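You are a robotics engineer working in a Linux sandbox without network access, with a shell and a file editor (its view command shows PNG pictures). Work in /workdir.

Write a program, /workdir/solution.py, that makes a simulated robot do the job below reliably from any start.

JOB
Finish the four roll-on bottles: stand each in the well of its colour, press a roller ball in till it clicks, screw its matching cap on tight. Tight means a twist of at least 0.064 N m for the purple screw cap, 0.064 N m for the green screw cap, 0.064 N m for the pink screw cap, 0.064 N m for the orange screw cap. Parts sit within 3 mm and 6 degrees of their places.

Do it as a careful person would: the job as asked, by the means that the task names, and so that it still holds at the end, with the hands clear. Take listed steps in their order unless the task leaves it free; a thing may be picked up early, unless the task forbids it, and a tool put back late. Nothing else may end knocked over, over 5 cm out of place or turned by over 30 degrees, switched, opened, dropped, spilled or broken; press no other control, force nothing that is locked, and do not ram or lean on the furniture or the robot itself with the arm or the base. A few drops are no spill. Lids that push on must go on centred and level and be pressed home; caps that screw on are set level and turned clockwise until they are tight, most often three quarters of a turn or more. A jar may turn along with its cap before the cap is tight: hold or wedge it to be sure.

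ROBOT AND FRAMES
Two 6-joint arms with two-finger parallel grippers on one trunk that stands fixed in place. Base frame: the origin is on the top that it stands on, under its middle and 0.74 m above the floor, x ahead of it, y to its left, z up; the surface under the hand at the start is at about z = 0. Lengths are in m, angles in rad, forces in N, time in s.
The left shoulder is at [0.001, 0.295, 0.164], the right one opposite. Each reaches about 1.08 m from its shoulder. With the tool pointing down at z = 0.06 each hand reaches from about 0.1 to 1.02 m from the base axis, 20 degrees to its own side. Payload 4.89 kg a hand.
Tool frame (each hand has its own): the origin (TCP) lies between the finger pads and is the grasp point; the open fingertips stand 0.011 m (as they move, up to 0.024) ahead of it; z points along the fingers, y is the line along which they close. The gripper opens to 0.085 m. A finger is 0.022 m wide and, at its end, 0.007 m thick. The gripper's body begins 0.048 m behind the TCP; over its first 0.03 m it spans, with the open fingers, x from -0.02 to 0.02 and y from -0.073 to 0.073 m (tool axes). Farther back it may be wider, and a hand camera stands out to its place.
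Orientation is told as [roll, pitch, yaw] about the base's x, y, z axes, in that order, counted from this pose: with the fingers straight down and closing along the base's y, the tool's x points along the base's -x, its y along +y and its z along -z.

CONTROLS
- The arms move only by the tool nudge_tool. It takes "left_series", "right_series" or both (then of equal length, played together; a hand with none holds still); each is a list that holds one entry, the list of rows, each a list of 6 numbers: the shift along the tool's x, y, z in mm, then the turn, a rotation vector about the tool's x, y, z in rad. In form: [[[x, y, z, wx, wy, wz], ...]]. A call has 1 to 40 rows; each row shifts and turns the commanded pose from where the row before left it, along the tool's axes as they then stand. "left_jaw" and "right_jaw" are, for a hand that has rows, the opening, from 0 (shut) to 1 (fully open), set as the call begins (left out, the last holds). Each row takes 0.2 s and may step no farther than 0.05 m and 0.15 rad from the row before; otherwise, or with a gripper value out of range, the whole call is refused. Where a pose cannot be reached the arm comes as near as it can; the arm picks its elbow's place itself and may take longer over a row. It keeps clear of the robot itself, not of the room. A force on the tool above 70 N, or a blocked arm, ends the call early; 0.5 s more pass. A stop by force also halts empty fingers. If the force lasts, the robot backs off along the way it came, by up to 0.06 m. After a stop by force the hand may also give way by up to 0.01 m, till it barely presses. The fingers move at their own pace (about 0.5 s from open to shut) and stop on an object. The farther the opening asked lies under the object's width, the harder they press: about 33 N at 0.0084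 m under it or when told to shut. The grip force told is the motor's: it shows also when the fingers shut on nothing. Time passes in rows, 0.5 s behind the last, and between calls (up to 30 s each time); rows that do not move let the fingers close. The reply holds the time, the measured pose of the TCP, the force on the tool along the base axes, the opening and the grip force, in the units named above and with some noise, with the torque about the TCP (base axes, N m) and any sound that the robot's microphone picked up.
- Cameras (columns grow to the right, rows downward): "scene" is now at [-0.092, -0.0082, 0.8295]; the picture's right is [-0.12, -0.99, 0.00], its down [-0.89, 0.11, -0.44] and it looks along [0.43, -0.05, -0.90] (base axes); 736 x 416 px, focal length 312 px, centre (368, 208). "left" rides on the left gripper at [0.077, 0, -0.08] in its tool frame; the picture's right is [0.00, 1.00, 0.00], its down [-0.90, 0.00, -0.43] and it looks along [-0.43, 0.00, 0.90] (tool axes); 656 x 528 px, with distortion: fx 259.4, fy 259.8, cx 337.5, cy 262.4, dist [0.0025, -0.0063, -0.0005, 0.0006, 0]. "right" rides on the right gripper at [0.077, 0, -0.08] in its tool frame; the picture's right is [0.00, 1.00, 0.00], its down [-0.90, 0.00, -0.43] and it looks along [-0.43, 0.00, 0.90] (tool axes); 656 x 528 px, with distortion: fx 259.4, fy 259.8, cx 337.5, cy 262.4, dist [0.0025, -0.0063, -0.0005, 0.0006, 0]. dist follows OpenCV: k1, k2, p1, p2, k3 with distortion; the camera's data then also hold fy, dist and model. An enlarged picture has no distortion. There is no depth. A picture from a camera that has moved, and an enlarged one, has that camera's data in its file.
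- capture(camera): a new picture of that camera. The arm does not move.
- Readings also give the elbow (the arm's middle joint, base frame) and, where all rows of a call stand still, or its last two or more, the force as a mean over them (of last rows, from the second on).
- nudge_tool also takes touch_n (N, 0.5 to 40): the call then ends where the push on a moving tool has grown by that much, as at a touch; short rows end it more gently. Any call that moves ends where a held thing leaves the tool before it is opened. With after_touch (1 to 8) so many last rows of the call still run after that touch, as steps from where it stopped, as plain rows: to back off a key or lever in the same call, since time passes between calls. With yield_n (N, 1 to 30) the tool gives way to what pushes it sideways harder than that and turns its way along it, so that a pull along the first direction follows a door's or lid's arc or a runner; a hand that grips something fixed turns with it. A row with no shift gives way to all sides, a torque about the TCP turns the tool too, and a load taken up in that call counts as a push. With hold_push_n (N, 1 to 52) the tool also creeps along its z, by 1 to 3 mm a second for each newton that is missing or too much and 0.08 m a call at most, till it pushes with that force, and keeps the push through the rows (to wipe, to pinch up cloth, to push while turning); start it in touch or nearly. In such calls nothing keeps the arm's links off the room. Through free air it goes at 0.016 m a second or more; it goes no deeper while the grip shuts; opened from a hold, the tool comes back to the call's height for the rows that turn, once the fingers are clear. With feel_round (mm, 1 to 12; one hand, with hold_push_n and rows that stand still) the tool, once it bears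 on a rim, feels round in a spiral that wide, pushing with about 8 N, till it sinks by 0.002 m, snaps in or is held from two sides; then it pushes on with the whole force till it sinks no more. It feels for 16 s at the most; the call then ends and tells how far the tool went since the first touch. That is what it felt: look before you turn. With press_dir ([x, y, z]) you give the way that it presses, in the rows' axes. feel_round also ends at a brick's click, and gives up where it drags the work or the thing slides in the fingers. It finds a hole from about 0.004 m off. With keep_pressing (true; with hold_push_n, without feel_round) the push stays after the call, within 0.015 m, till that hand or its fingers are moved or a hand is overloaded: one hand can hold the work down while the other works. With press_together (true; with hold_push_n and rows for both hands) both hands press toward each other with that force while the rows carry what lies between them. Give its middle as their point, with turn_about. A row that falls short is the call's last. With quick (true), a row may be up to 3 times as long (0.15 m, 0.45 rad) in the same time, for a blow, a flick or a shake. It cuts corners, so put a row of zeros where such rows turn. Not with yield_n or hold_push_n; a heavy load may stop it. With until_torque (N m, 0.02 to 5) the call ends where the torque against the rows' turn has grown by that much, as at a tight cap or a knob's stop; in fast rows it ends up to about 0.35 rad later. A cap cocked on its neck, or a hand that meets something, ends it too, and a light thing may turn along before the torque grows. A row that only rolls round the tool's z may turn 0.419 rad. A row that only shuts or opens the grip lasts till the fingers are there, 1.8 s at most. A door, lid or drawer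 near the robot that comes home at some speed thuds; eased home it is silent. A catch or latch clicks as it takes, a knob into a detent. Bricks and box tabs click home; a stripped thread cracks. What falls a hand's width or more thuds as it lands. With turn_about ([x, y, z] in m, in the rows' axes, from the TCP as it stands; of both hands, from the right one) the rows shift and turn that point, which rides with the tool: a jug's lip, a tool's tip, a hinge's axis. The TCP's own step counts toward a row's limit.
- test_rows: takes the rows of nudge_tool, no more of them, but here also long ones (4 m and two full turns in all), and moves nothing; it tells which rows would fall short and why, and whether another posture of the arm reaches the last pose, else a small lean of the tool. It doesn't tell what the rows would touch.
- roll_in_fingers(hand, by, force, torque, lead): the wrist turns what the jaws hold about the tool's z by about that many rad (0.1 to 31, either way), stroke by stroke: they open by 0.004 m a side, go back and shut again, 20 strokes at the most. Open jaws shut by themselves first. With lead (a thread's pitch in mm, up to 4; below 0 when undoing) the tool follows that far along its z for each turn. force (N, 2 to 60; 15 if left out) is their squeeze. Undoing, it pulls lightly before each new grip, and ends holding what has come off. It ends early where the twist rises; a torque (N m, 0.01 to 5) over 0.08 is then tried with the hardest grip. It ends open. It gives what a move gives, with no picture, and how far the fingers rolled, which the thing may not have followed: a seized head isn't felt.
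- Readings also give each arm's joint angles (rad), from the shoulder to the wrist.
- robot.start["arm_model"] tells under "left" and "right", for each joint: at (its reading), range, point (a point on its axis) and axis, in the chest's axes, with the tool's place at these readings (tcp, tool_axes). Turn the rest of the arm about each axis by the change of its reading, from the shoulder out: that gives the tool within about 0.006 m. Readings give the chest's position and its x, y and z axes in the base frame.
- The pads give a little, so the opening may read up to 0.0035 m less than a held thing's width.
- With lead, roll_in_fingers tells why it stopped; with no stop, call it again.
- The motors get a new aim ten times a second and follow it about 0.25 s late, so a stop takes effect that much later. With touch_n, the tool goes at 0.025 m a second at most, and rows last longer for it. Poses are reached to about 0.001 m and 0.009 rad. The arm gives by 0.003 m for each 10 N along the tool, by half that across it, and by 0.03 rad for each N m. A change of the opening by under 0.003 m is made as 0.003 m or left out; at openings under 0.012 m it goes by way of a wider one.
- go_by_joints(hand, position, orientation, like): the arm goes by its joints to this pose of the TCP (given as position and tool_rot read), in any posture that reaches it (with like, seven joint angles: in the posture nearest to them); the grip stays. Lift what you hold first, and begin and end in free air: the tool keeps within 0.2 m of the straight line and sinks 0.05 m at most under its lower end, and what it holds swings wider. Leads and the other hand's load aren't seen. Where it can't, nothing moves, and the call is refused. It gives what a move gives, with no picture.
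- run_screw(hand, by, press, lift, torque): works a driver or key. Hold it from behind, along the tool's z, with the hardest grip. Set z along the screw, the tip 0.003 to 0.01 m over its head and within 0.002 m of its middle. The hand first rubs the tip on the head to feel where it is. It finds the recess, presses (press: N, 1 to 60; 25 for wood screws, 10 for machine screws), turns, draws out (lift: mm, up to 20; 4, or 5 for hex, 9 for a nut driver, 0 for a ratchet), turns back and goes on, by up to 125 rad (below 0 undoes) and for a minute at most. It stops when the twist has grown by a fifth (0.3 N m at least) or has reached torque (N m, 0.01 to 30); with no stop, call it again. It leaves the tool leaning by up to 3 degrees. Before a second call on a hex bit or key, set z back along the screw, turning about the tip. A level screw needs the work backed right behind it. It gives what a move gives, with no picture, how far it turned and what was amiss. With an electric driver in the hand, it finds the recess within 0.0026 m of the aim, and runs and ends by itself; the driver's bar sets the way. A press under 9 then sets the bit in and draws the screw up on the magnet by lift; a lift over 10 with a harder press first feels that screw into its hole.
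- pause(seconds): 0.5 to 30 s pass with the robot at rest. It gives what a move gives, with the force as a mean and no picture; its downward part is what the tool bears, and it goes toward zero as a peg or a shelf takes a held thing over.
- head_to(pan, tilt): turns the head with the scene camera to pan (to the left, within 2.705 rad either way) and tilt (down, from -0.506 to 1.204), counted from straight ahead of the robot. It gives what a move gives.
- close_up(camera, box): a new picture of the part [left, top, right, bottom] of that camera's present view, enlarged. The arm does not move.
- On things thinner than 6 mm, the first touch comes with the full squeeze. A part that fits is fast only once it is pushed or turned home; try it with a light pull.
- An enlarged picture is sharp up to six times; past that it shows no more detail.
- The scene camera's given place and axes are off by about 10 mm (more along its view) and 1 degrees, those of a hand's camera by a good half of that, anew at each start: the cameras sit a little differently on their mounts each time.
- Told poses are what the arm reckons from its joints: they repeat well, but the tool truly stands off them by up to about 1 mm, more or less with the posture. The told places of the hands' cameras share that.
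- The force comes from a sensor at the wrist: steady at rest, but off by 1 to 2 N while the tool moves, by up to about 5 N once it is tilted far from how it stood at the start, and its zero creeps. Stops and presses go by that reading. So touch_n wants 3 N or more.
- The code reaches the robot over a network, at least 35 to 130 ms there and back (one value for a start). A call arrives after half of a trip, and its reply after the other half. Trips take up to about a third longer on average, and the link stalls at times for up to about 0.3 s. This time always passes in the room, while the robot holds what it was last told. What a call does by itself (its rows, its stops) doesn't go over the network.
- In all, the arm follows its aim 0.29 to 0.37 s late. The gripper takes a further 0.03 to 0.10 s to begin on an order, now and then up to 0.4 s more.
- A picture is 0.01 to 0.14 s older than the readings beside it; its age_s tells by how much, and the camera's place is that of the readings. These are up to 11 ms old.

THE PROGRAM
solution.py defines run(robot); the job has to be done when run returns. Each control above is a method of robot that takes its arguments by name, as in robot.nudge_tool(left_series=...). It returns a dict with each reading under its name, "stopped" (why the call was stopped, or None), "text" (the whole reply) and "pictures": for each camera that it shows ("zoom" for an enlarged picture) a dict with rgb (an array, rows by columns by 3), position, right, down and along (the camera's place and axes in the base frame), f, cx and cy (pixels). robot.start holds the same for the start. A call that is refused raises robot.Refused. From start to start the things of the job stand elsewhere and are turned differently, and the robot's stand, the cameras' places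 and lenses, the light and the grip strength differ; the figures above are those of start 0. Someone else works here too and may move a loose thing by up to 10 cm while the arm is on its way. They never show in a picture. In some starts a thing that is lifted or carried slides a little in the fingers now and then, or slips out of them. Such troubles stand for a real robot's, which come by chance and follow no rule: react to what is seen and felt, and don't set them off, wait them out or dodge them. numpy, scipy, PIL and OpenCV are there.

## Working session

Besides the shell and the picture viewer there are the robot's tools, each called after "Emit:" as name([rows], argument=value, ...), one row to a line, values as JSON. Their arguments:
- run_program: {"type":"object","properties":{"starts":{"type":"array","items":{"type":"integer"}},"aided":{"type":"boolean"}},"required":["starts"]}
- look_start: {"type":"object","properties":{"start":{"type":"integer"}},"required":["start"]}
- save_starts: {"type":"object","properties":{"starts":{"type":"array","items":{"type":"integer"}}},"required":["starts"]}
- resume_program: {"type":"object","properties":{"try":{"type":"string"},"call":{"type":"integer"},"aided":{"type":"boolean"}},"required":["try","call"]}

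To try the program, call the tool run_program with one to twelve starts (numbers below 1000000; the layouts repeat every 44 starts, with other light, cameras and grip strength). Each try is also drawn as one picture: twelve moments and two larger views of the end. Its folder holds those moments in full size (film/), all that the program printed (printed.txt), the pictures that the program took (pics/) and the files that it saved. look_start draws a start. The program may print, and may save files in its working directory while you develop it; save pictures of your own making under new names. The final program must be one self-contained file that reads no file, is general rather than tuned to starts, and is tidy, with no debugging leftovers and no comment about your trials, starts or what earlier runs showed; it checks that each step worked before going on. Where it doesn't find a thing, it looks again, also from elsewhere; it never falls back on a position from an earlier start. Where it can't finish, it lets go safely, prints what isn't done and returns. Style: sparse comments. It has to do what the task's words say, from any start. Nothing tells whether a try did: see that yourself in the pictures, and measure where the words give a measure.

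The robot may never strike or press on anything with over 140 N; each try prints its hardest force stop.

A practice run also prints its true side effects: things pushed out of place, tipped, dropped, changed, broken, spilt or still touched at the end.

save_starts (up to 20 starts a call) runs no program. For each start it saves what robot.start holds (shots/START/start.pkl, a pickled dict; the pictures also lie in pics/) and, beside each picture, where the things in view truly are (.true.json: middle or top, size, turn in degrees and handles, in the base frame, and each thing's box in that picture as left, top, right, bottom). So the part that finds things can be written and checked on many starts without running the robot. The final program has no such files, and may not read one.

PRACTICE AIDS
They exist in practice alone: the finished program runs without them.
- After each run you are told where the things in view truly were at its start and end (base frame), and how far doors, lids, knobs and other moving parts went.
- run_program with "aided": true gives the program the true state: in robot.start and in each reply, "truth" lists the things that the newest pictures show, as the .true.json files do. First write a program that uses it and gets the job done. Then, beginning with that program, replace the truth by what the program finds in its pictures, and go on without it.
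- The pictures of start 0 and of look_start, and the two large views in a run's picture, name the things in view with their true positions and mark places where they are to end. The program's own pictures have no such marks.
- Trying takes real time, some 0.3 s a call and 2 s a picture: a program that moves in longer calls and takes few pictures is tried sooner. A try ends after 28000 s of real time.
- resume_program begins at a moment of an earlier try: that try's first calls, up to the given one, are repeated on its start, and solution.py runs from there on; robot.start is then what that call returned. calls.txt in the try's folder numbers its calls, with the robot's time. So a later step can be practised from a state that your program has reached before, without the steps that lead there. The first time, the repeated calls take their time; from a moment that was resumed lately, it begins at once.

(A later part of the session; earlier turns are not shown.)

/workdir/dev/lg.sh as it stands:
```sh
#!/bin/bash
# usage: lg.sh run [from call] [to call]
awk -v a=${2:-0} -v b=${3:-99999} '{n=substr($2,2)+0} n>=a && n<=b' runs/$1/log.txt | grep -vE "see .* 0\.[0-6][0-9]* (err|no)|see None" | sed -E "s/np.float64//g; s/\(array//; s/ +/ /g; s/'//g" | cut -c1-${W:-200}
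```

```bash
cd /workdir && ls && wc -l src/* && cat src/f_job.py
```

```text
dev
pics
runs
shots
solution.py
src
start0
stats_.py
  132 src/a_head.py
  426 src/b_plan.py
  387 src/c_vision.py
  137 src/d_move.py
  209 src/e_look.py
  470 src/f_job.py
 1761 total
# ---------------------------------------------------------------- the job

SEATED = {"bottle": 0.0595, "ball": 0.098, "cap": 0.098}       # height of each part's middle once it is fitted
HOVER = {"bottle": 0.062, "ball": 0.05, "cap": 0.064}
REGRIP = {"bottle": 0.022, "ball": 0.0265, "cap": 0.023}       # the tool's height over that to take it in its seat
TOUCH = {"bottle": 9, "ball": 6, "cap": 4}
HIGHEST_TOUCH = {"bottle": 0.016, "ball": 0.008, "cap": 0.03}  # any higher, and it has met a rim
CAP_TRAVEL = 0.006
THREAD_LEAD = 0.00045                                          # m per rad
TIGHT_TWIST = 0.13                                             # well over the 0.064 N m that is asked


def clockwise(start, tool):
    return (start.yaw - tool.yaw + 0.1) % (2 * np.pi) - 0.1


@dataclass
class Plan:
    grasp: Grasp
    purpose: str
    cost: float


class Job(Eyes):
    def __init__(self, robot):
        super().__init__(robot)
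        self.grip_width = 0.0
        self.failed_grasps = []
        self.set_down = []

    def run(self):
        self.find_block()
        for hand in SIDE:
            self.measure_block(hand)
        self.measure_leaflet()
        for index, socket in enumerate(SOCKETS):
            self.things["ball", index] = Thing("ball", index, self.site @ flat_pose(*socket, 0))
        for _ in range(3):
            self.survey()
            for index in range(4):
                self.work_on(("cap", index), self.is_at_brink)
            for kind in SEATED:
                for key in sorted(product([kind], range(4)), key=self.urgency):
                    self.work_on(key, self.is_due)

    def survey(self):
        """Looks afresh for the bottles and caps that are still loose."""
        loose = [key for key in product(("bottle", "cap"), range(4)) if key not in self.fitted]
        self.things = {key: thing for key, thing in self.things.items() if key not in loose}
        self.failed_grasps = []
        if loose:
            self.search(loose)

    def is_due(self, key):
        before = list(SEATED)[:list(SEATED).index(key[0])]
        return key not in self.fitted and all((kind, key[1]) in self.fitted for kind in before)

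    def is_at_brink(self, key):
        """What lies on the very edge of the board may roll off at the first jolt."""
        if key not in self.things or self.things[key].attitude != "lying":
            return False
        (x, y, _), (mx, my, dx, dy) = self.site.to_local(self.things[key].pose.p), SURFACES[BOARD_TOP]
        return abs(min(dx - abs(x - mx), dy - abs(y - my))) < 0.007

    def urgency(self, key):
        """Standing things go first: they are the likeliest to be in the way."""
        return key not in self.things or self.things[key].attitude != "upright", key

    def work_on(self, key, as_long_as):
        setbacks = 0
        for _ in range(14):
            if not as_long_as(key):
                return
            try:
                if self.advance(self.locate(key)):
                    self.fitted.add(key)
            except Trouble as trouble:
                print(f"{Thing(*key, None).name}: {trouble}")
                carriers = [hand for hand in SIDE if self.load[hand]]
                self.empty_hands()
                setbacks += 1
                if isinstance(trouble, Misfit) and setbacks % 2 == 0:
                    with suppress(Trouble):
                        self.measure_block(carriers[0])
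                        if key[0] != "bottle":
                            self.confirm_bottle(carriers[0], key[1])
                if isinstance(trouble, Missing) or setbacks > 6:
                    return

    def advance(self, thing):
        """Fits a standing thing, or else stands it up or moves it to a better place. True once it is fitted."""
        plan, thing = self.reach_for(thing)
        hand = plan.grasp.hand
        with self.trying(plan.grasp):
            self.pick(plan.grasp, thing)
            if plan.purpose == "seat":
                {"bottle": self.stand_bottle, "ball": self.press_ball, "cap": self.screw_cap}[thing.kind](hand)
            else:
                self.put_down(hand, plan.purpose)
        return plan.purpose == "seat"

    def withdraw(self):
        self.empty_hands()
        for hand in SIDE if self.site else ():
            rise = 0.2 - self.commanded[hand].p[2]
            with suppress(Trouble):
                route = rise > 0 and self.route(hand, self.commanded[hand].moved(rise * UP))
                if route:
                    self.travel(hand, route)

    # ------------------------------------------------------------ choosing a grasp

    def seat_pose(self, hand, kind, index):
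        if kind == "bottle":
            return self.block[hand] @ flat_pose(WELL_X[index], 0, SEATED[kind], 0)
        bottle = self.things["bottle", index].pose
        return flat_pose(*bottle.p[:2], SEATED[kind], bottle.yaw)

    def obstacles_at_seat(self, hand, thing):
        below = [(kind, thing.index) for kind in SEATED if (kind, thing.index) in self.fitted]
        return self.obstacles(hand, below + [thing.key])

    def seat_tools(self, hand, load, start):
        """Tool poses that hold the load in its seat, with their costs, the best first."""
        count = 4 if load.kind == "bottle" else 12
        seat = self.seat_pose(hand, load.kind, load.index)
        tools = [seat @ Pose(np.zeros(3), R) @ load.pose.inverse() for R in turn("z", np.arange(count) * 2 * np.pi / count)]
        gaps, q = stroke_clearance(hand, tools, GRIP_WIDTH[load.kind] + 0.012, self.obstacles_at_seat(hand, load))
        costs = awkwardness(hand, q) + 0.3 * np.abs(q - joints_at(hand, [start])).max(-1) + 250 * np.maximum(0.008 - gaps, 0)
        return sorted([(cost, tool) for cost, tool, gap in zip(costs, tools, gaps) if gap > 0.0015], key=lambda pair: pair[0])

    @contextmanager
    def trying(self, grasp):
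        try:
            yield
        except Trouble:
            self.failed_grasps.append(grasp)
            raise

    def failures(self, grasp):
        gaps = [apart(grasp.tool, other.tool) for other in self.failed_grasps if other.hand == grasp.hand]
        return sum(distance < 0.012 and angle < 0.1 for distance, angle in gaps)

    def choose(self, thing):
        """The best way to take a thing, whichever hand it needs."""
        best = ["tip"] if thing.attitude != "upright" else ["seat"] if self.is_due(thing.key) else []
        for purpose in best + ["shift"]:
            plans = []
            for hand in SIDE:
                obstacles = self.obstacles(hand, [thing.key])
                grasps = [grasp for grasp in find_grasps(hand, thing, purpose, obstacles) if self.failures(grasp) < 2]
                for grasp in grasps:
                    distance, angle = apart(self.commanded[hand], grasp.tool.backed(APPROACH))
                    is_here = distance < 0.012 and angle < 0.2
                    grasp.cost += 1.5 * distance + 0.15 * angle - 1.5 * is_here + 3 * self.failures(grasp)
                for grasp in sorted(grasps, key=lambda grasp: grasp.cost)[:6]:
                    if purpose == "seat":
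                        ends = self.seat_tools(hand, replace(thing, pose=grasp.tool.inverse() @ thing.pose), grasp.tool)
                    else:
                        ends = find_rests(grasp, thing, purpose, self.site, obstacles, 0.0015)
                    if ends:
                        plans.append(Plan(grasp, purpose, grasp.cost + 0.3 * ends[0][0]))
                        break
            if plans:
                return min(plans, key=lambda plan: plan.cost)
        raise Missing("neither hand can get at it")

    def reach_for(self, thing):
        """Brings a hand in front of the thing, and goes by what it sees from there."""
        looked_from = None
        for count in range(14):
            plan = self.choose(thing)
            hand, hover = plan.grasp.hand, plan.grasp.tool.backed(APPROACH)
            distance, angle = apart(self.commanded[hand], hover)
            if looked_from == hand and distance < 0.012 and angle < 0.2:
                if self.is_in_reach(hand, [hover, plan.grasp.tool, plan.grasp.tool.moved(LIFT * UP)]):
                    self.glide(hand, hover, plan.grasp.opening)
                    return plan, thing
                self.failed_grasps += [plan.grasp] * 2
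                continue
            try:
                self.go(hand, hover, plan.grasp.opening, then=[plan.grasp.tool])
            except NoWay:
                self.failed_grasps += [plan.grasp] * 2
                continue
            with self.trying(plan.grasp):
                self.scan(hand, thing.pose.p, 0.13)
                seen, looked_from = self.check(hand, self.things.get(thing.key, thing)), hand
            if count < 3 or seen.attitude != thing.attitude or apart(seen.pose, thing.pose)[0] > 0.004:
                thing = seen
            if not thing.ends_known:
                thing, looked_from = self.locate(thing.key), None
        raise Trouble("no way to it was found")

    # ------------------------------------------------------------ taking and leaving

    def feel(self, hand, poses, force):
        """Follows the poses slowly; True if the hand met something first."""
        stopped = self.follow(hand, poses, touch_n=force)
        self.check_grip(hand)
        return bool(stopped)

    def descend(self, hand, goal, force):
        near = goal.moved(0.022 * UP)
        return self.feel(hand, straight(self.commanded[hand], near, 0.005) + straight(near, goal, 0.002), force)

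    def back_away(self, hand, opening):
        self.set_jaws(hand, opening)
        self.glide(hand, self.commanded[hand].backed(APPROACH), step=0.015)

    def check_grip(self, hand):
        if self.load[hand] and not self.is_holding(hand):
            raise Trouble("it slipped in the fingers")

    def is_holding(self, hand, excess=0.0028):
        return -0.0038 < self.width(hand) - self.grip_width < excess

    def close_on(self, hand, tool, opening, excess=0.0028):
        """Moves in to the tool pose and grips, or else backs away."""
        touched = self.feel(hand, straight(self.commanded[hand], tool, 0.005), 7)
        arrived = apart(self.measured(hand), tool)[0] < 0.004
        if arrived:
            if touched:
                self.follow(hand, [self.commanded[hand].moved(MM * UP)])
            self.set_jaws(hand, 0.0)
        if not arrived or not self.is_holding(hand, excess):
            self.set_jaws(hand, opening)
            self.glide(hand, tool.backed(APPROACH), step=0.015)
            raise Trouble("the fingers did not close round it")
        self.opening[hand] = self.width(hand)

    def pick(self, grasp, thing):
        hand, self.grip_width = grasp.hand, GRIP_WIDTH[thing.kind]
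        excess = grasp.width - self.grip_width + 0.0028
        self.close_on(hand, grasp.tool, grasp.opening, excess)
        if thing.askew:                             # the squeeze has righted it; let go, it drops into its socket
            self.set_jaws(hand, self.grip_width + 0.005, rows=4)
            self.close_on(hand, grasp.tool, grasp.opening, excess)
        self.grip_width = self.width(hand)
        held = Pose(self.measured(hand).to_local(thing.pose.p) * [1, 0, 1], self.commanded[hand].R.T @ thing.pose.R)
        self.load[hand] = replace(self.things.pop(thing.key), pose=held)
        self.glide(hand, self.commanded[hand].moved(LIFT * UP), step=0.015)
        self.check_grip(hand)

    def unload(self, hand):
        """Notes the load as a thing that rests where it is now."""
        load, self.load[hand] = self.load[hand], None
        thing = self.things[load.key] = replace(load, pose=self.measured(hand) @ load.pose)
        self.last_place[load.key] = thing.pose.p
        return thing

    def let_go(self, hand):
        if self.unload(hand).attitude == "lying":
            self.set_jaws(hand, self.grip_width + 0.003, rows=8)       # the fingers keep it from rolling off
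        self.back_away(hand, self.grip_width + 0.013)

    def put_down(self, hand, purpose):
        load, tool = self.load[hand], self.commanded[hand]
        grasp = Grasp(hand, tool, self.grip_width, self.grip_width, 0)
        rests = find_rests(grasp, replace(load, pose=tool @ load.pose), purpose, self.site, self.obstacles(hand), 0.0)

        def repeats(thing):
            return sum(earlier.key == thing.key and apart(earlier.pose, thing.pose)[0] < 0.07 for earlier in self.set_down)

        def next_cost(thing):
            following = "seat" if thing.attitude == "upright" else "tip"
            return min([grasp.cost + 3 * self.failures(grasp) for other in SIDE
                        for grasp in find_grasps(other, thing, following, self.obstacles(other))[:3]], default=20)

        rests = sorted([(cost + 2 * repeats(thing), rest, thing) for cost, rest, thing in rests], key=lambda rest: rest[0])
        for _, rest, thing in sorted(rests[:48:3], key=lambda rest: rest[0] + next_cost(rest[2])):
            try:
                self.go(hand, rest.moved(0.05 * UP), then=[rest])
            except NoWay:
                continue
            self.set_down.append(thing)
            self.descend(hand, rest.moved(-0.008 * UP), 4)
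            return self.let_go(hand)
        raise Trouble("there is no room to set it down")

    def empty_hands(self):
        """Sets down what a hand still holds, or notes where it was lost."""
        for hand in SIDE:
            for attempt in range(3):
                if self.load[hand] and self.width(hand) > 0.004:
                    self.grip_width = self.width(hand)
                    with suppress(Trouble):
                        if attempt < 2:
                            self.put_down(hand, "shift")
                        else:
                            self.feel(hand, straight(self.commanded[hand], self.commanded[hand].moved(-0.3 * UP), 0.004), 4)
                            self.let_go(hand)
            if self.load[hand]:
                del self.things[self.unload(hand).key]
                self.set_jaws(hand, 0.05)

    # ------------------------------------------------------------ fitting

    def see_bottle(self, hand, index):
        """Measures a bottle in its well, where it has about a millimetre of play; False if it is not seen there."""
        well = self.seat_pose(hand, "bottle", index)
        bottle, share = refine(self.look(hand, around(well.p + 0.01 * UP, 0.025)), Thing("bottle", index, well),
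                               BLOCK_TOP - SEATED["bottle"] + 0.004)
        distance, angle = apart(bottle.pose, well)
        if share < 0.55 or distance > 0.003 or angle > 0.12:
            return False
        self.things[bottle.key] = replace(bottle, pose=well.moved((bottle.pose.p - well.p) * MM / max(distance, MM)))
        return True

    def confirm_bottle(self, hand, index):
        facing = self.site.yaw + np.pi / 2
        for yaw in (facing, facing + 0.6 * SIDE[hand], facing - 0.6 * SIDE[hand]):
            if self.see_bottle(hand, index):
                return
            self.take_view(hand, self.seat_pose(hand, "bottle", index).p, [yaw], (0.2, 0.25), (0.55,))
        if not self.see_bottle(hand, index):
            self.fitted.discard(("bottle", index))
            del self.things["bottle", index]
            raise Trouble("the bottle does not stand in its well")

    def line_up(self, hand, suits):
        load = self.load[hand]
        for tool in [tool for _, tool in self.seat_tools(hand, load, self.commanded[hand]) if suits(tool)][:4]:
            with suppress(NoWay):
                self.go(hand, tool.moved(HOVER[load.kind] * UP), then=[tool])
                self.check_grip(hand)
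                return
        raise Trouble("there is no way to its well")

    def seated_tool(self, hand, load):
        """Where the tool, turned as it is, holds the load in its seat."""
        R = self.commanded[hand].R
        return Pose(self.seat_pose(hand, load.kind, load.index).p - R @ load.pose.p, R)

    def set_in(self, hand, suits=lambda tool: True):
        """Carries the load to its seat and lowers it till it bears."""
        load = self.load[hand]
        try:
            self.line_up(hand, suits)
            if load.kind != "bottle":
                self.see_bottle(hand, load.index)
            is_in = self.probe(hand, self.seated_tool(hand, load), load.kind)
        except Trouble:
            if self.is_holding(hand) or np.linalg.norm((self.measured(hand).p - self.seated_tool(hand, load).p)[:2]) > 0.008:
                raise
            return self.retake(hand)
        if not is_in:
            self.glide(hand, self.seated_tool(hand, load).moved(HOVER[load.kind] * UP), step=0.015)
            raise Misfit("it did not go into its seat")

    def probe(self, hand, tool, kind):
        """Lowers the load, and tries a little aside wherever it meets a rim; True once it bears in its seat."""
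        for nudge in sorted(product((0, 1.2, -1.2), (0, 1.2, -1.2), [0]), key=np.linalg.norm):
            aim = tool.moved(self.site.R @ nudge * MM)
            if any(nudge):
                self.glide(hand, aim.moved((self.measured(hand).p[2] - aim.p[2] + 0.007) * UP), step=0.004)
            if not self.descend(hand, aim.moved(-0.007 * UP), TOUCH[kind]):
                return False
            if self.measured(hand).p[2] - aim.p[2] < HIGHEST_TOUCH[kind]:
                return True
        return False

    def retake(self, hand):
        """A load that slipped out right above its seat may well have landed in it."""
        lost = self.things.pop(self.unload(hand).key)
        seat = self.seat_pose(hand, lost.kind, lost.index)
        tool = Pose(seat.p + REGRIP[lost.kind] * UP, self.commanded[hand].R)
        self.set_jaws(hand, self.grip_width + 0.017)
        self.close_on(hand, tool, self.grip_width + 0.017, excess=0.012)
        self.load[hand] = replace(lost, pose=tool.inverse() @ seat)
        self.check_grip(hand)

    def stand_bottle(self, hand):
        index = self.load[hand].index
        self.set_in(hand)
        self.let_go(hand)
        self.confirm_bottle(hand, index)

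    def press_ball(self, hand):
        self.heard = ""
        self.set_in(hand)
        resting = self.commanded[hand]
        for depth in np.arange(9, 28, 3.5) * MM:            # the arm gives way, so depth turns into force
            if "snap" in self.heard or self.reading[hand + "_force"][2] > 47:
                break
            pressed = resting.moved(-depth * UP)
            self.follow(hand, straight(self.commanded[hand], pressed, 0.002) + [pressed] * 2)
        self.glide(hand, resting, step=0.004)
        if "snap" not in self.heard:
            self.glide(hand, resting.moved(HOVER["ball"] * UP), step=0.015)
            raise Misfit("it did not click")
        self.let_go(hand)

    def longest_stroke(self, hand, cap, centre):
        """The pose at which the hand's longest free clockwise turn about the cap begins, and its length."""
        poses = [Pose(centre, tool_rotation(-k * np.pi / 32)) for k in range(128)]
        runs = [0]
        for gap in clearance(hand, joints_at(hand, poses), hand_spheres(0.036), self.obstacles_at_seat(hand, cap))[::-1]:
            runs.append(runs[-1] + 1 if gap > 0.004 else 0)
        return poses[np.argmax(runs[:0:-1])], (max(runs) - 1) * np.pi / 32

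    def roll(self, hand, angle, step, lead=0.0, rest=0, **options):
        count = max(1, int(np.ceil(abs(angle) / step)))
        poses = [self.commanded[hand] @ Pose(lead * share * UP, turn("z", share))
                 for share in np.arange(1, count + 1) / count * angle]
        return self.follow(hand, poses + poses[-1:] * rest, **options)

    def regrip(self, hand, start, angle):
        """Takes the cap anew, with the wrist that many rad clockwise from the pose start."""
        self.set_jaws(hand, 0.036)
        now = clockwise(start, self.commanded[hand])
        self.glide(hand, start @ flat_pose(0, 0, 0, now))
        self.roll(hand, angle - now, 0.4)
        self.set_jaws(hand, 0.0)
        if not self.is_holding(hand):
            self.back_away(hand, 0.036)
            raise Trouble("it is not on the bottle's neck")

    def twist(self, hand):
        return self.reading[hand + "_ft_torque"][2]

    def nip_up(self, hand, zero):
        for _ in range(9):
            self.roll(hand, 0.06, 0.1, rest=3)
            if self.twist(hand) - zero > TIGHT_TWIST:
                return True
        return False

    def run_down(self, hand, start, length):
        """Turns the cap stroke by stroke; True if it has gone down its thread and is tight."""
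        sunk = 0.0
        for _ in range(int(np.ceil(24 / length))):
            self.regrip(hand, start.moved(-min(sunk, 0.003) * UP), 0.0)
            height, zero = self.measured(hand).p[2], self.twist(hand)
            is_tight = self.roll(hand, length, 0.25, THREAD_LEAD, until_torque=0.12) and self.nip_up(hand, zero)
            sunk += height - self.measured(hand).p[2]
            if is_tight:
                return sunk > CAP_TRAVEL / 2
        return False

    def screw_cap(self, hand):
        index = self.load[hand].index
        start, length = self.longest_stroke(hand, self.load[hand], self.seat_pose(hand, "cap", index).p + REGRIP["cap"] * UP)
        length -= 0.5
        self.park(OTHER[hand], [start @ flat_pose(0, 0, 0, angle) for angle in np.linspace(0, length, 6)])
        self.set_in(hand, lambda tool: 0 < clockwise(start, tool) < length)
        seat = self.seat_pose(hand, "cap", index)
        self.unload(hand).pose = seat
        start = Pose(seat.p + REGRIP["cap"] * UP, start.R)
        for attempt in range(3):
            for _ in range(int(np.ceil(15 / length)) if attempt else 0):
                self.regrip(hand, start, length)
                self.roll(hand, -length, 0.25, THREAD_LEAD / 2)
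            if self.run_down(hand, start, length):
                return self.back_away(hand, 0.036)
        self.back_away(hand, 0.036)
        raise Missing("it does not run down its thread")


def run(robot):
    job = Job(robot)
    try:
        job.run()
    except Trouble as trouble:
        print(trouble)
    job.withdraw()
    steps = {"bottle": "stand in its well", "ball": "have its roller ball clicked in", "cap": "have its cap on tight"}
    for index, kind in product(range(4), steps):
        if (kind, index) not in job.fitted:
            print(f"Not done: the {COLOURS[index]} bottle does not {steps[kind]}.")
```

```bash
cd /workdir && cat src/a_head.py src/d_move.py
```

```text
"""Finish four roll-on bottles: stand each in its well, click a roller ball in, screw its cap on."""
from contextlib import contextmanager, suppress
from dataclasses import dataclass, replace
from functools import cached_property
from itertools import product

import cv2
import numpy as np
from scipy.optimize import least_squares
from scipy.spatial.transform import Rotation

MM = 0.001
UP = np.array([0.0, 0.0, 1.0])
SIDE = {"left": 1, "right": -1}
OTHER = {"left": "right", "right": "left"}
COLOURS = ("purple", "green", "pink", "orange")

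# The workplace in the block's frame: x along the wells, y toward the leaflet, z up from the table.
BOARD_TOP, RACK_TOP, BLOCK_TOP = 0.012, 0.028, 0.048
WELL_X = (np.arange(4) - 1.5) * 0.056
LABEL_Y = -0.028
LEAFLET_SLOPE = np.radians(63)
SOCKETS = np.array([[0.1675 + 0.045 * k, 0.09, 0.031] for k in range(4)])
HALF = {"bottle": np.array([12.5, 12.5, 35.5]) * MM, "cap": np.array([12, 12, 15.5]) * MM,
        "ball": np.array([8, 8, 12]) * MM}
GRIP_WIDTH = {"bottle": 0.025, "cap": 0.024, "ball": 0.014}


class Trouble(Exception):
    """A step did not work out; the caller may look again and retry."""


class NoWay(Trouble):
    """No clear path leads to a pose."""


class Misfit(Trouble):
    """A part did not go into its seat."""


class Missing(Trouble):
    """Trying again at once would not help."""


def unit(v):
    return v / np.linalg.norm(v, axis=-1, keepdims=True)


def wrap(angle):
    return (angle + np.pi) % (2 * np.pi) - np.pi


def turn(axis, angle):
    return Rotation.from_rotvec(np.multiply.outer(angle, np.eye(3)["xyz".index(axis)])).as_matrix()


def tool_rotation(yaw, tilt=0.0):
    return turn("z", yaw) @ turn("y", tilt) @ np.diag([-1.0, 1.0, -1.0])


@dataclass
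class Pose:
    p: np.ndarray
    R: np.ndarray

    def __matmul__(self, other):
        return Pose(self.p + self.R @ other.p, self.R @ other.R)

    def inverse(self):
        return Pose(-self.R.T @ self.p, self.R.T)

    def to_world(self, points):
        return np.asarray(points) @ self.R.T + self.p

    def to_local(self, points):
        return (np.asarray(points) - self.p) @ self.R

    def moved(self, shift):
        return Pose(self.p + shift, self.R)

    def backed(self, distance):
        return self.moved(-distance * self.R[:, 2])

    @property
    def yaw(self):
        return np.arctan2(self.R[1, 0], self.R[0, 0])


def flat_pose(x, y, z, yaw):
    return Pose(np.array([x, y, z], float), turn("z", yaw))


def apart(a, b):
    return np.linalg.norm(a.p - b.p), Rotation.from_matrix(a.R.T @ b.R).magnitude()


@dataclass
class Thing:
    """The pose is at its middle, with z toward the bottle's neck, the cap's top or the ball."""
    kind: str
    index: int
    pose: Pose
    ends_known: bool = True
    askew: bool = False     # a ball that leans out of its socket, toward the pose's x

    @property
    def key(self):
        return self.kind, self.index

    @property
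    def name(self):
        return "roller ball" if self.kind == "ball" else f"{COLOURS[self.index]} {self.kind}"

    @property
    def shade(self):
        return "white" if self.kind == "ball" else COLOURS[self.index]

    @property
    def tint(self):
        if self.kind == "ball" and not self.is_plumb:
            return "dull white"
        return self.name if self.kind == "cap" else self.shade

    @property
    def is_plumb(self):
        return abs(self.pose.R[2, 2]) > 0.95

    @property
    def attitude(self):
        up = self.pose.R[2, 2]
        return "upright" if up > 0.7 else "inverted" if up < -0.7 else "lying"


# ---------------------------------------------------------------- moving the arms

SLIDE = 0.012       # room that is left for a load to slide in the fingers


class Arms:
    """Keeps the commanded poses and what is known of the workplace, and moves without collisions."""

    def __init__(self, robot):
        self.robot = robot
        self.reading = robot.start
        self.commanded = {hand: self.measured(hand) for hand in SIDE}
        self.opening = {hand: self.width(hand) for hand in SIDE}
        self.load = {hand: None for hand in SIDE}
        self.site = self.leaflet = None
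        self.things = {}
        self.heard = ""
        self.rng = np.random.default_rng(0)

    def measured(self, hand):
        R = Rotation.from_euler("xyz", self.reading[hand + "_tool_rot"]).as_matrix() @ tool_rotation(0.0)
        return Pose(np.array(self.reading[hand + "_position"], float), R)

    def width(self, hand):
        return self.reading[hand + "_width"]

    def joints(self, hand):
        return joints_at(hand, [self.measured(hand)])[0]

    def obstacles(self, hand, skip=(), other_arm=False):
        boxes = fixed_obstacles(self.site, self.leaflet) + [column(OTHER[hand])]
        boxes += [thing_box(thing) for key, thing in self.things.items() if key not in skip]
        return boxes + (arm_obstacles(OTHER[hand], self.joints(OTHER[hand])) if other_arm else [])

    def spheres(self, hand, opening=None):
        spheres = hand_spheres(self.opening[hand])
        if opening is not None:
            spheres = np.r_[spheres, hand_spheres(opening)]
        load = self.load[hand]
        if load is None:
            return spheres
        return np.r_[spheres, thing_spheres(load.kind, load.pose), thing_spheres(load.kind, load.pose.moved(SLIDE * UP))]

    def rows(self, hand, poses):
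        steps = [a.inverse() @ b for a, b in zip([self.commanded[hand]] + poses, poses)]
        return [[*map(float, step.p / MM), *map(float, Rotation.from_matrix(step.R).as_rotvec())] for step in steps]

    def follow(self, hand, poses, opening=None, **options):
        """Plays the poses as rows; returns why the move stopped, or None."""
        if opening is not None:
            self.opening[hand] = opening
            options[hand + "_jaw"] = float(np.clip(opening / 0.085, 0, 1))
        for start in range(0, len(poses), 40):
            part = poses[start:start + 40]
            try:
                self.reading = self.robot.nudge_tool(**{hand + "_series": [self.rows(hand, part)]}, **options)
            except self.robot.Refused as refusal:
                raise Trouble(f"a move was refused: {refusal}") from refusal
            lines = self.reading["text"].splitlines()
            self.heard += "".join(line for line in lines if line.startswith("heard"))
            stopped = self.reading["stopped"] or next((line for line in lines if "leant on" in line), None)
            if stopped:
                self.commanded[hand] = self.measured(hand)
                return stopped
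            self.commanded[hand] = part[-1]
        return None

    def resync(self, hand):
        """In free air the measured pose scatters round the commanded one, so it corrects its drift."""
        told, reckoned = self.measured(hand), self.commanded[hand]
        distance, angle = apart(told, reckoned)
        if distance > 0.01 or angle > 0.04:
            self.commanded[hand] = told
            raise Trouble(f"the {hand} arm fell short of its goal")
        error = Rotation.from_matrix(reckoned.R.T @ told.R).as_rotvec()
        self.commanded[hand] = Pose(reckoned.p + 0.7 * (told.p - reckoned.p),
                                    reckoned.R @ Rotation.from_rotvec(0.4 * error).as_matrix())

    def glide(self, hand, goal, opening=None, step=0.045):
        self.travel(hand, straight(self.commanded[hand], goal, step), opening)

    def set_jaws(self, hand, opening, rows=1):
        self.follow(hand, [self.commanded[hand]] * rows, opening)

    def route(self, hand, goal, opening=None, skip=()):
        obstacles = self.obstacles(hand, skip, other_arm=True)
        for direct in (True, False, False):
            route = plan_route(hand, self.commanded[hand], goal, self.spheres(hand, opening), obstacles, self.rng, direct)
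            if route is None or self.is_in_reach(hand, route):
                return route
        return None

    def is_in_reach(self, hand, route):
        sketch = route[::-int(np.ceil(len(route) / 40))][::-1]
        try:
            return "fall short" not in self.robot.test_rows(**{hand + "_series": [self.rows(hand, sketch)]})["text"]
        except self.robot.Refused:
            return False

    def travel(self, hand, route, opening=None):
        stopped = self.follow(hand, route, opening)
        if stopped:
            raise Trouble(stopped)
        self.resync(hand)

    def go(self, hand, goal, opening=None, then=(), skip=()):
        """Takes a hand to the goal, first parking the other arm clear of it and of the poses that follow."""
        self.park(OTHER[hand], [goal, *then])
        route = self.route(hand, goal, opening, skip)
        if route is None:
            self.park(OTHER[hand], [goal, *then, self.commanded[hand]], wanted=0.2)
            route = self.route(hand, goal, opening, skip)
        if route is None:
            raise NoWay(f"no clear way for the {hand} hand")
        self.travel(hand, route, opening)

    def park(self, hand, poses, wanted=0.04):
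        """Unless it already is, moves an arm well clear of the other hand's way between the block and these poses."""
        other = OTHER[hand]
        home, *postures = joints_at(other, [Pose(self.site.p + 0.2 * UP, tool_rotation(0.0)), *poses])
        busy = [shape for q, share in product(postures, np.linspace(0, 1, 5)) if not np.isnan(q + home).any()
                for shape in arm_obstacles(other, q + share * (home - q))]
        now = self.joints(hand)
        stands = np.array([now] + [[swing, lift, reach - lift, reach, np.pi / 2, 0] for swing, lift, reach in
                                   product(np.arange(-1.8, 1.6, 0.3), (-0.75, -0.45, -0.25, -0.05), (0.3, 0.6, 1.05, 1.35, 1.65))])
        spheres = hand_spheres(0.085)
        room = room_for(hand, stands, busy)
        if room[0] > wanted:
            return
        safe = clearance(hand, stands, spheres, self.obstacles(hand, other_arm=True)) > 0.02
        cost = 0.02 * np.abs(stands - now)[:, :3].max(-1) - np.minimum(room, max(wanted, 0.12))
        for k in [k for k in np.argsort(cost) if safe[k] and room[k] > room[0] + 0.005][:4]:
            route = self.route(hand, Pose(*forward(hand, stands[k])[:2]))
            if route:
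                return self.travel(hand, route)
```

```bash
cd /workdir && W=170 dev/lg.sh 033_start11 355 400; echo ------; W=170 dev/lg.sh 033_start8 340 365; cat dev/crook.py
```

```text
 479.0 #356 seated green bottle [ 0. -0. 0.] 0.1 0.97 err [ 0.1 -0.7 -0.5] tilt 0
 482.7 #357 l 22 {touch_n: 4} [309.2 95.9 127.6] F [0.6, 0.2, 1.4] Tz 0.01 w 0.0237 [stopped in row 15 (left hand): the force on the tool changed by as much as was asked;
 482.7 #357 lowered to 10.5
 493.4 #362 l 22 {until_torque: 0.12} [307.9 96.2 118.5] F [0.7, -0.3, 0.7] Tz 0.01 w 0.0239 []
 505.3 #367 l 22 {until_torque: 0.12} [307.6 95.9 116.1] F [0.1, 0.6, 0.4] Tz -0.01 w 0.0239 []
 514.6 #372 l 22 {until_torque: 0.12} [308. 95.9 117.2] F [-0.3, 0.9, 0.5] Tz -0.11 w 0.0239 [stopped in row 10 (left hand): the torque grew by the amount asked; the comm
 516.2 #373 l 4 {} [308. 95.9 117.2] F [0.7, 0.2, 0.5] Tz -0.02 w 0.0239 []
 517.7 #374 l 4 {} [308. 96. 117.2] F [0.2, 0.3, 0.2] Tz 0.1 w 0.0239 []
 519.3 #375 l 4 {} [308. 96. 117.1] F [0.4, -0.3, 0.5] Tz 0.1 w 0.0239 []
 520.8 #376 l 4 {} [308. 96. 117.1] F [0.4, -0.2, 0.6] Tz 0.1 w 0.0239 []
 522.4 #377 l 4 {} [308. 96. 117.1] F [0.4, -0.3, 0.1] Tz 0.17 w 0.0237 []
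 522.4 #377 run_down True
 525.3 #379 PRINT green cap: the left arm fell short of its goal
 525.3 #379 empty_hands
 525.3 #379 plan green cap upright seat left cost -1.3 down -1.0 cpu 0.1
 526.4 #398 PRINT green cap: it is no longer where it was
 526.4 #398 empty_hands
 526.4 #398 search [(cap, 1)]
 539.7 #400 view left True [-28. 0.5 0. ]
------
 467.8 #343 see (pink cap, upright) 0.95 err [ 0.1 0.7 -0.5] tilt 0
 467.8 #343 plan pink cap upright seat right cost -1.1 down -1.0 cpu 0.0
 469.8 #345 CROOK pink cap 15 2.4 0.4
 472.7 #346 r 11 {touch_n: 7} [ 259.6 -219.7 46.4] F [0.7, 0.9, 1.5] Tz 0.02 w 0.0403 []
 475.5 #348 screw_cap right
 477.7 #351 seated pink bottle [0.3 0.8 0. ] 0.2 0.91 err [ 1. 0.7 -0.5] tilt 0
 480.4 #352 r 21 {touch_n: 4} [227.8 -40.5 145.6] F [0.2, 0.5, 2.2] Tz -0.01 w 0.0232 [stopped in row 10 (right hand): the force on the tool changed by as much as was ask
 480.4 #352 lowered to 28.5
 488.4 #358 PRINT pink cap: it is not on the bottles neck
 488.4 #358 empty_hands
 488.4 #358 plan pink cap upright seat right cost -0.0 down -1.0 cpu 0.1
 489.4 #364 PRINT pink cap: it is no longer where it was
 489.4 #364 empty_hands
 489.4 #364 search [(cap, 2)]

_LIMIT = 25
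_R = np.random.default_rng(); _done = set(); _pick = Job.pick
def _p(s, grasp, thing):
    if thing.attitude == 'upright' and grasp.tool.R[2, 2] < -0.999 and not thing.askew and thing.key not in _done:
        _done.add(thing.key)
        for _ in range(10 if _R.random() < {'bottle': 0.4, 'ball': 0.4, 'cap': 1}[thing.kind] else 0):
            a = np.radians(_R.uniform(2, {'bottle': 10, 'ball': 12, 'cap': 25}[thing.kind])) * _R.choice([-1, 1])
            dx, dz = _R.normal(0, 1.5), _R.uniform(0, 3 if thing.kind == 'ball' else 10)
            pinch = Pose(0.018 * UP, np.eye(3))
            tool = grasp.tool @ pinch @ Pose(np.array([dx, 0, -dz]) * MM, turn('y', a)) @ pinch.inverse()
            if stroke_clearance(grasp.hand, [tool], grasp.opening, s.obstacles(grasp.hand, [thing.key], True))[0][0] > 0.003:
                _say('CROOK', thing.name, round(np.degrees(a)), round(dx, 1), round(dz, 1))
                _pick(s, replace(grasp, tool=tool), thing)
                s.load[grasp.hand].pose = grasp.tool.inverse() @ thing.pose
                return
    _pick(s, grasp, thing)
Job.pick = _p
_patch(Job, 'run_down', lambda r, *a: _say('run_down', r))
```

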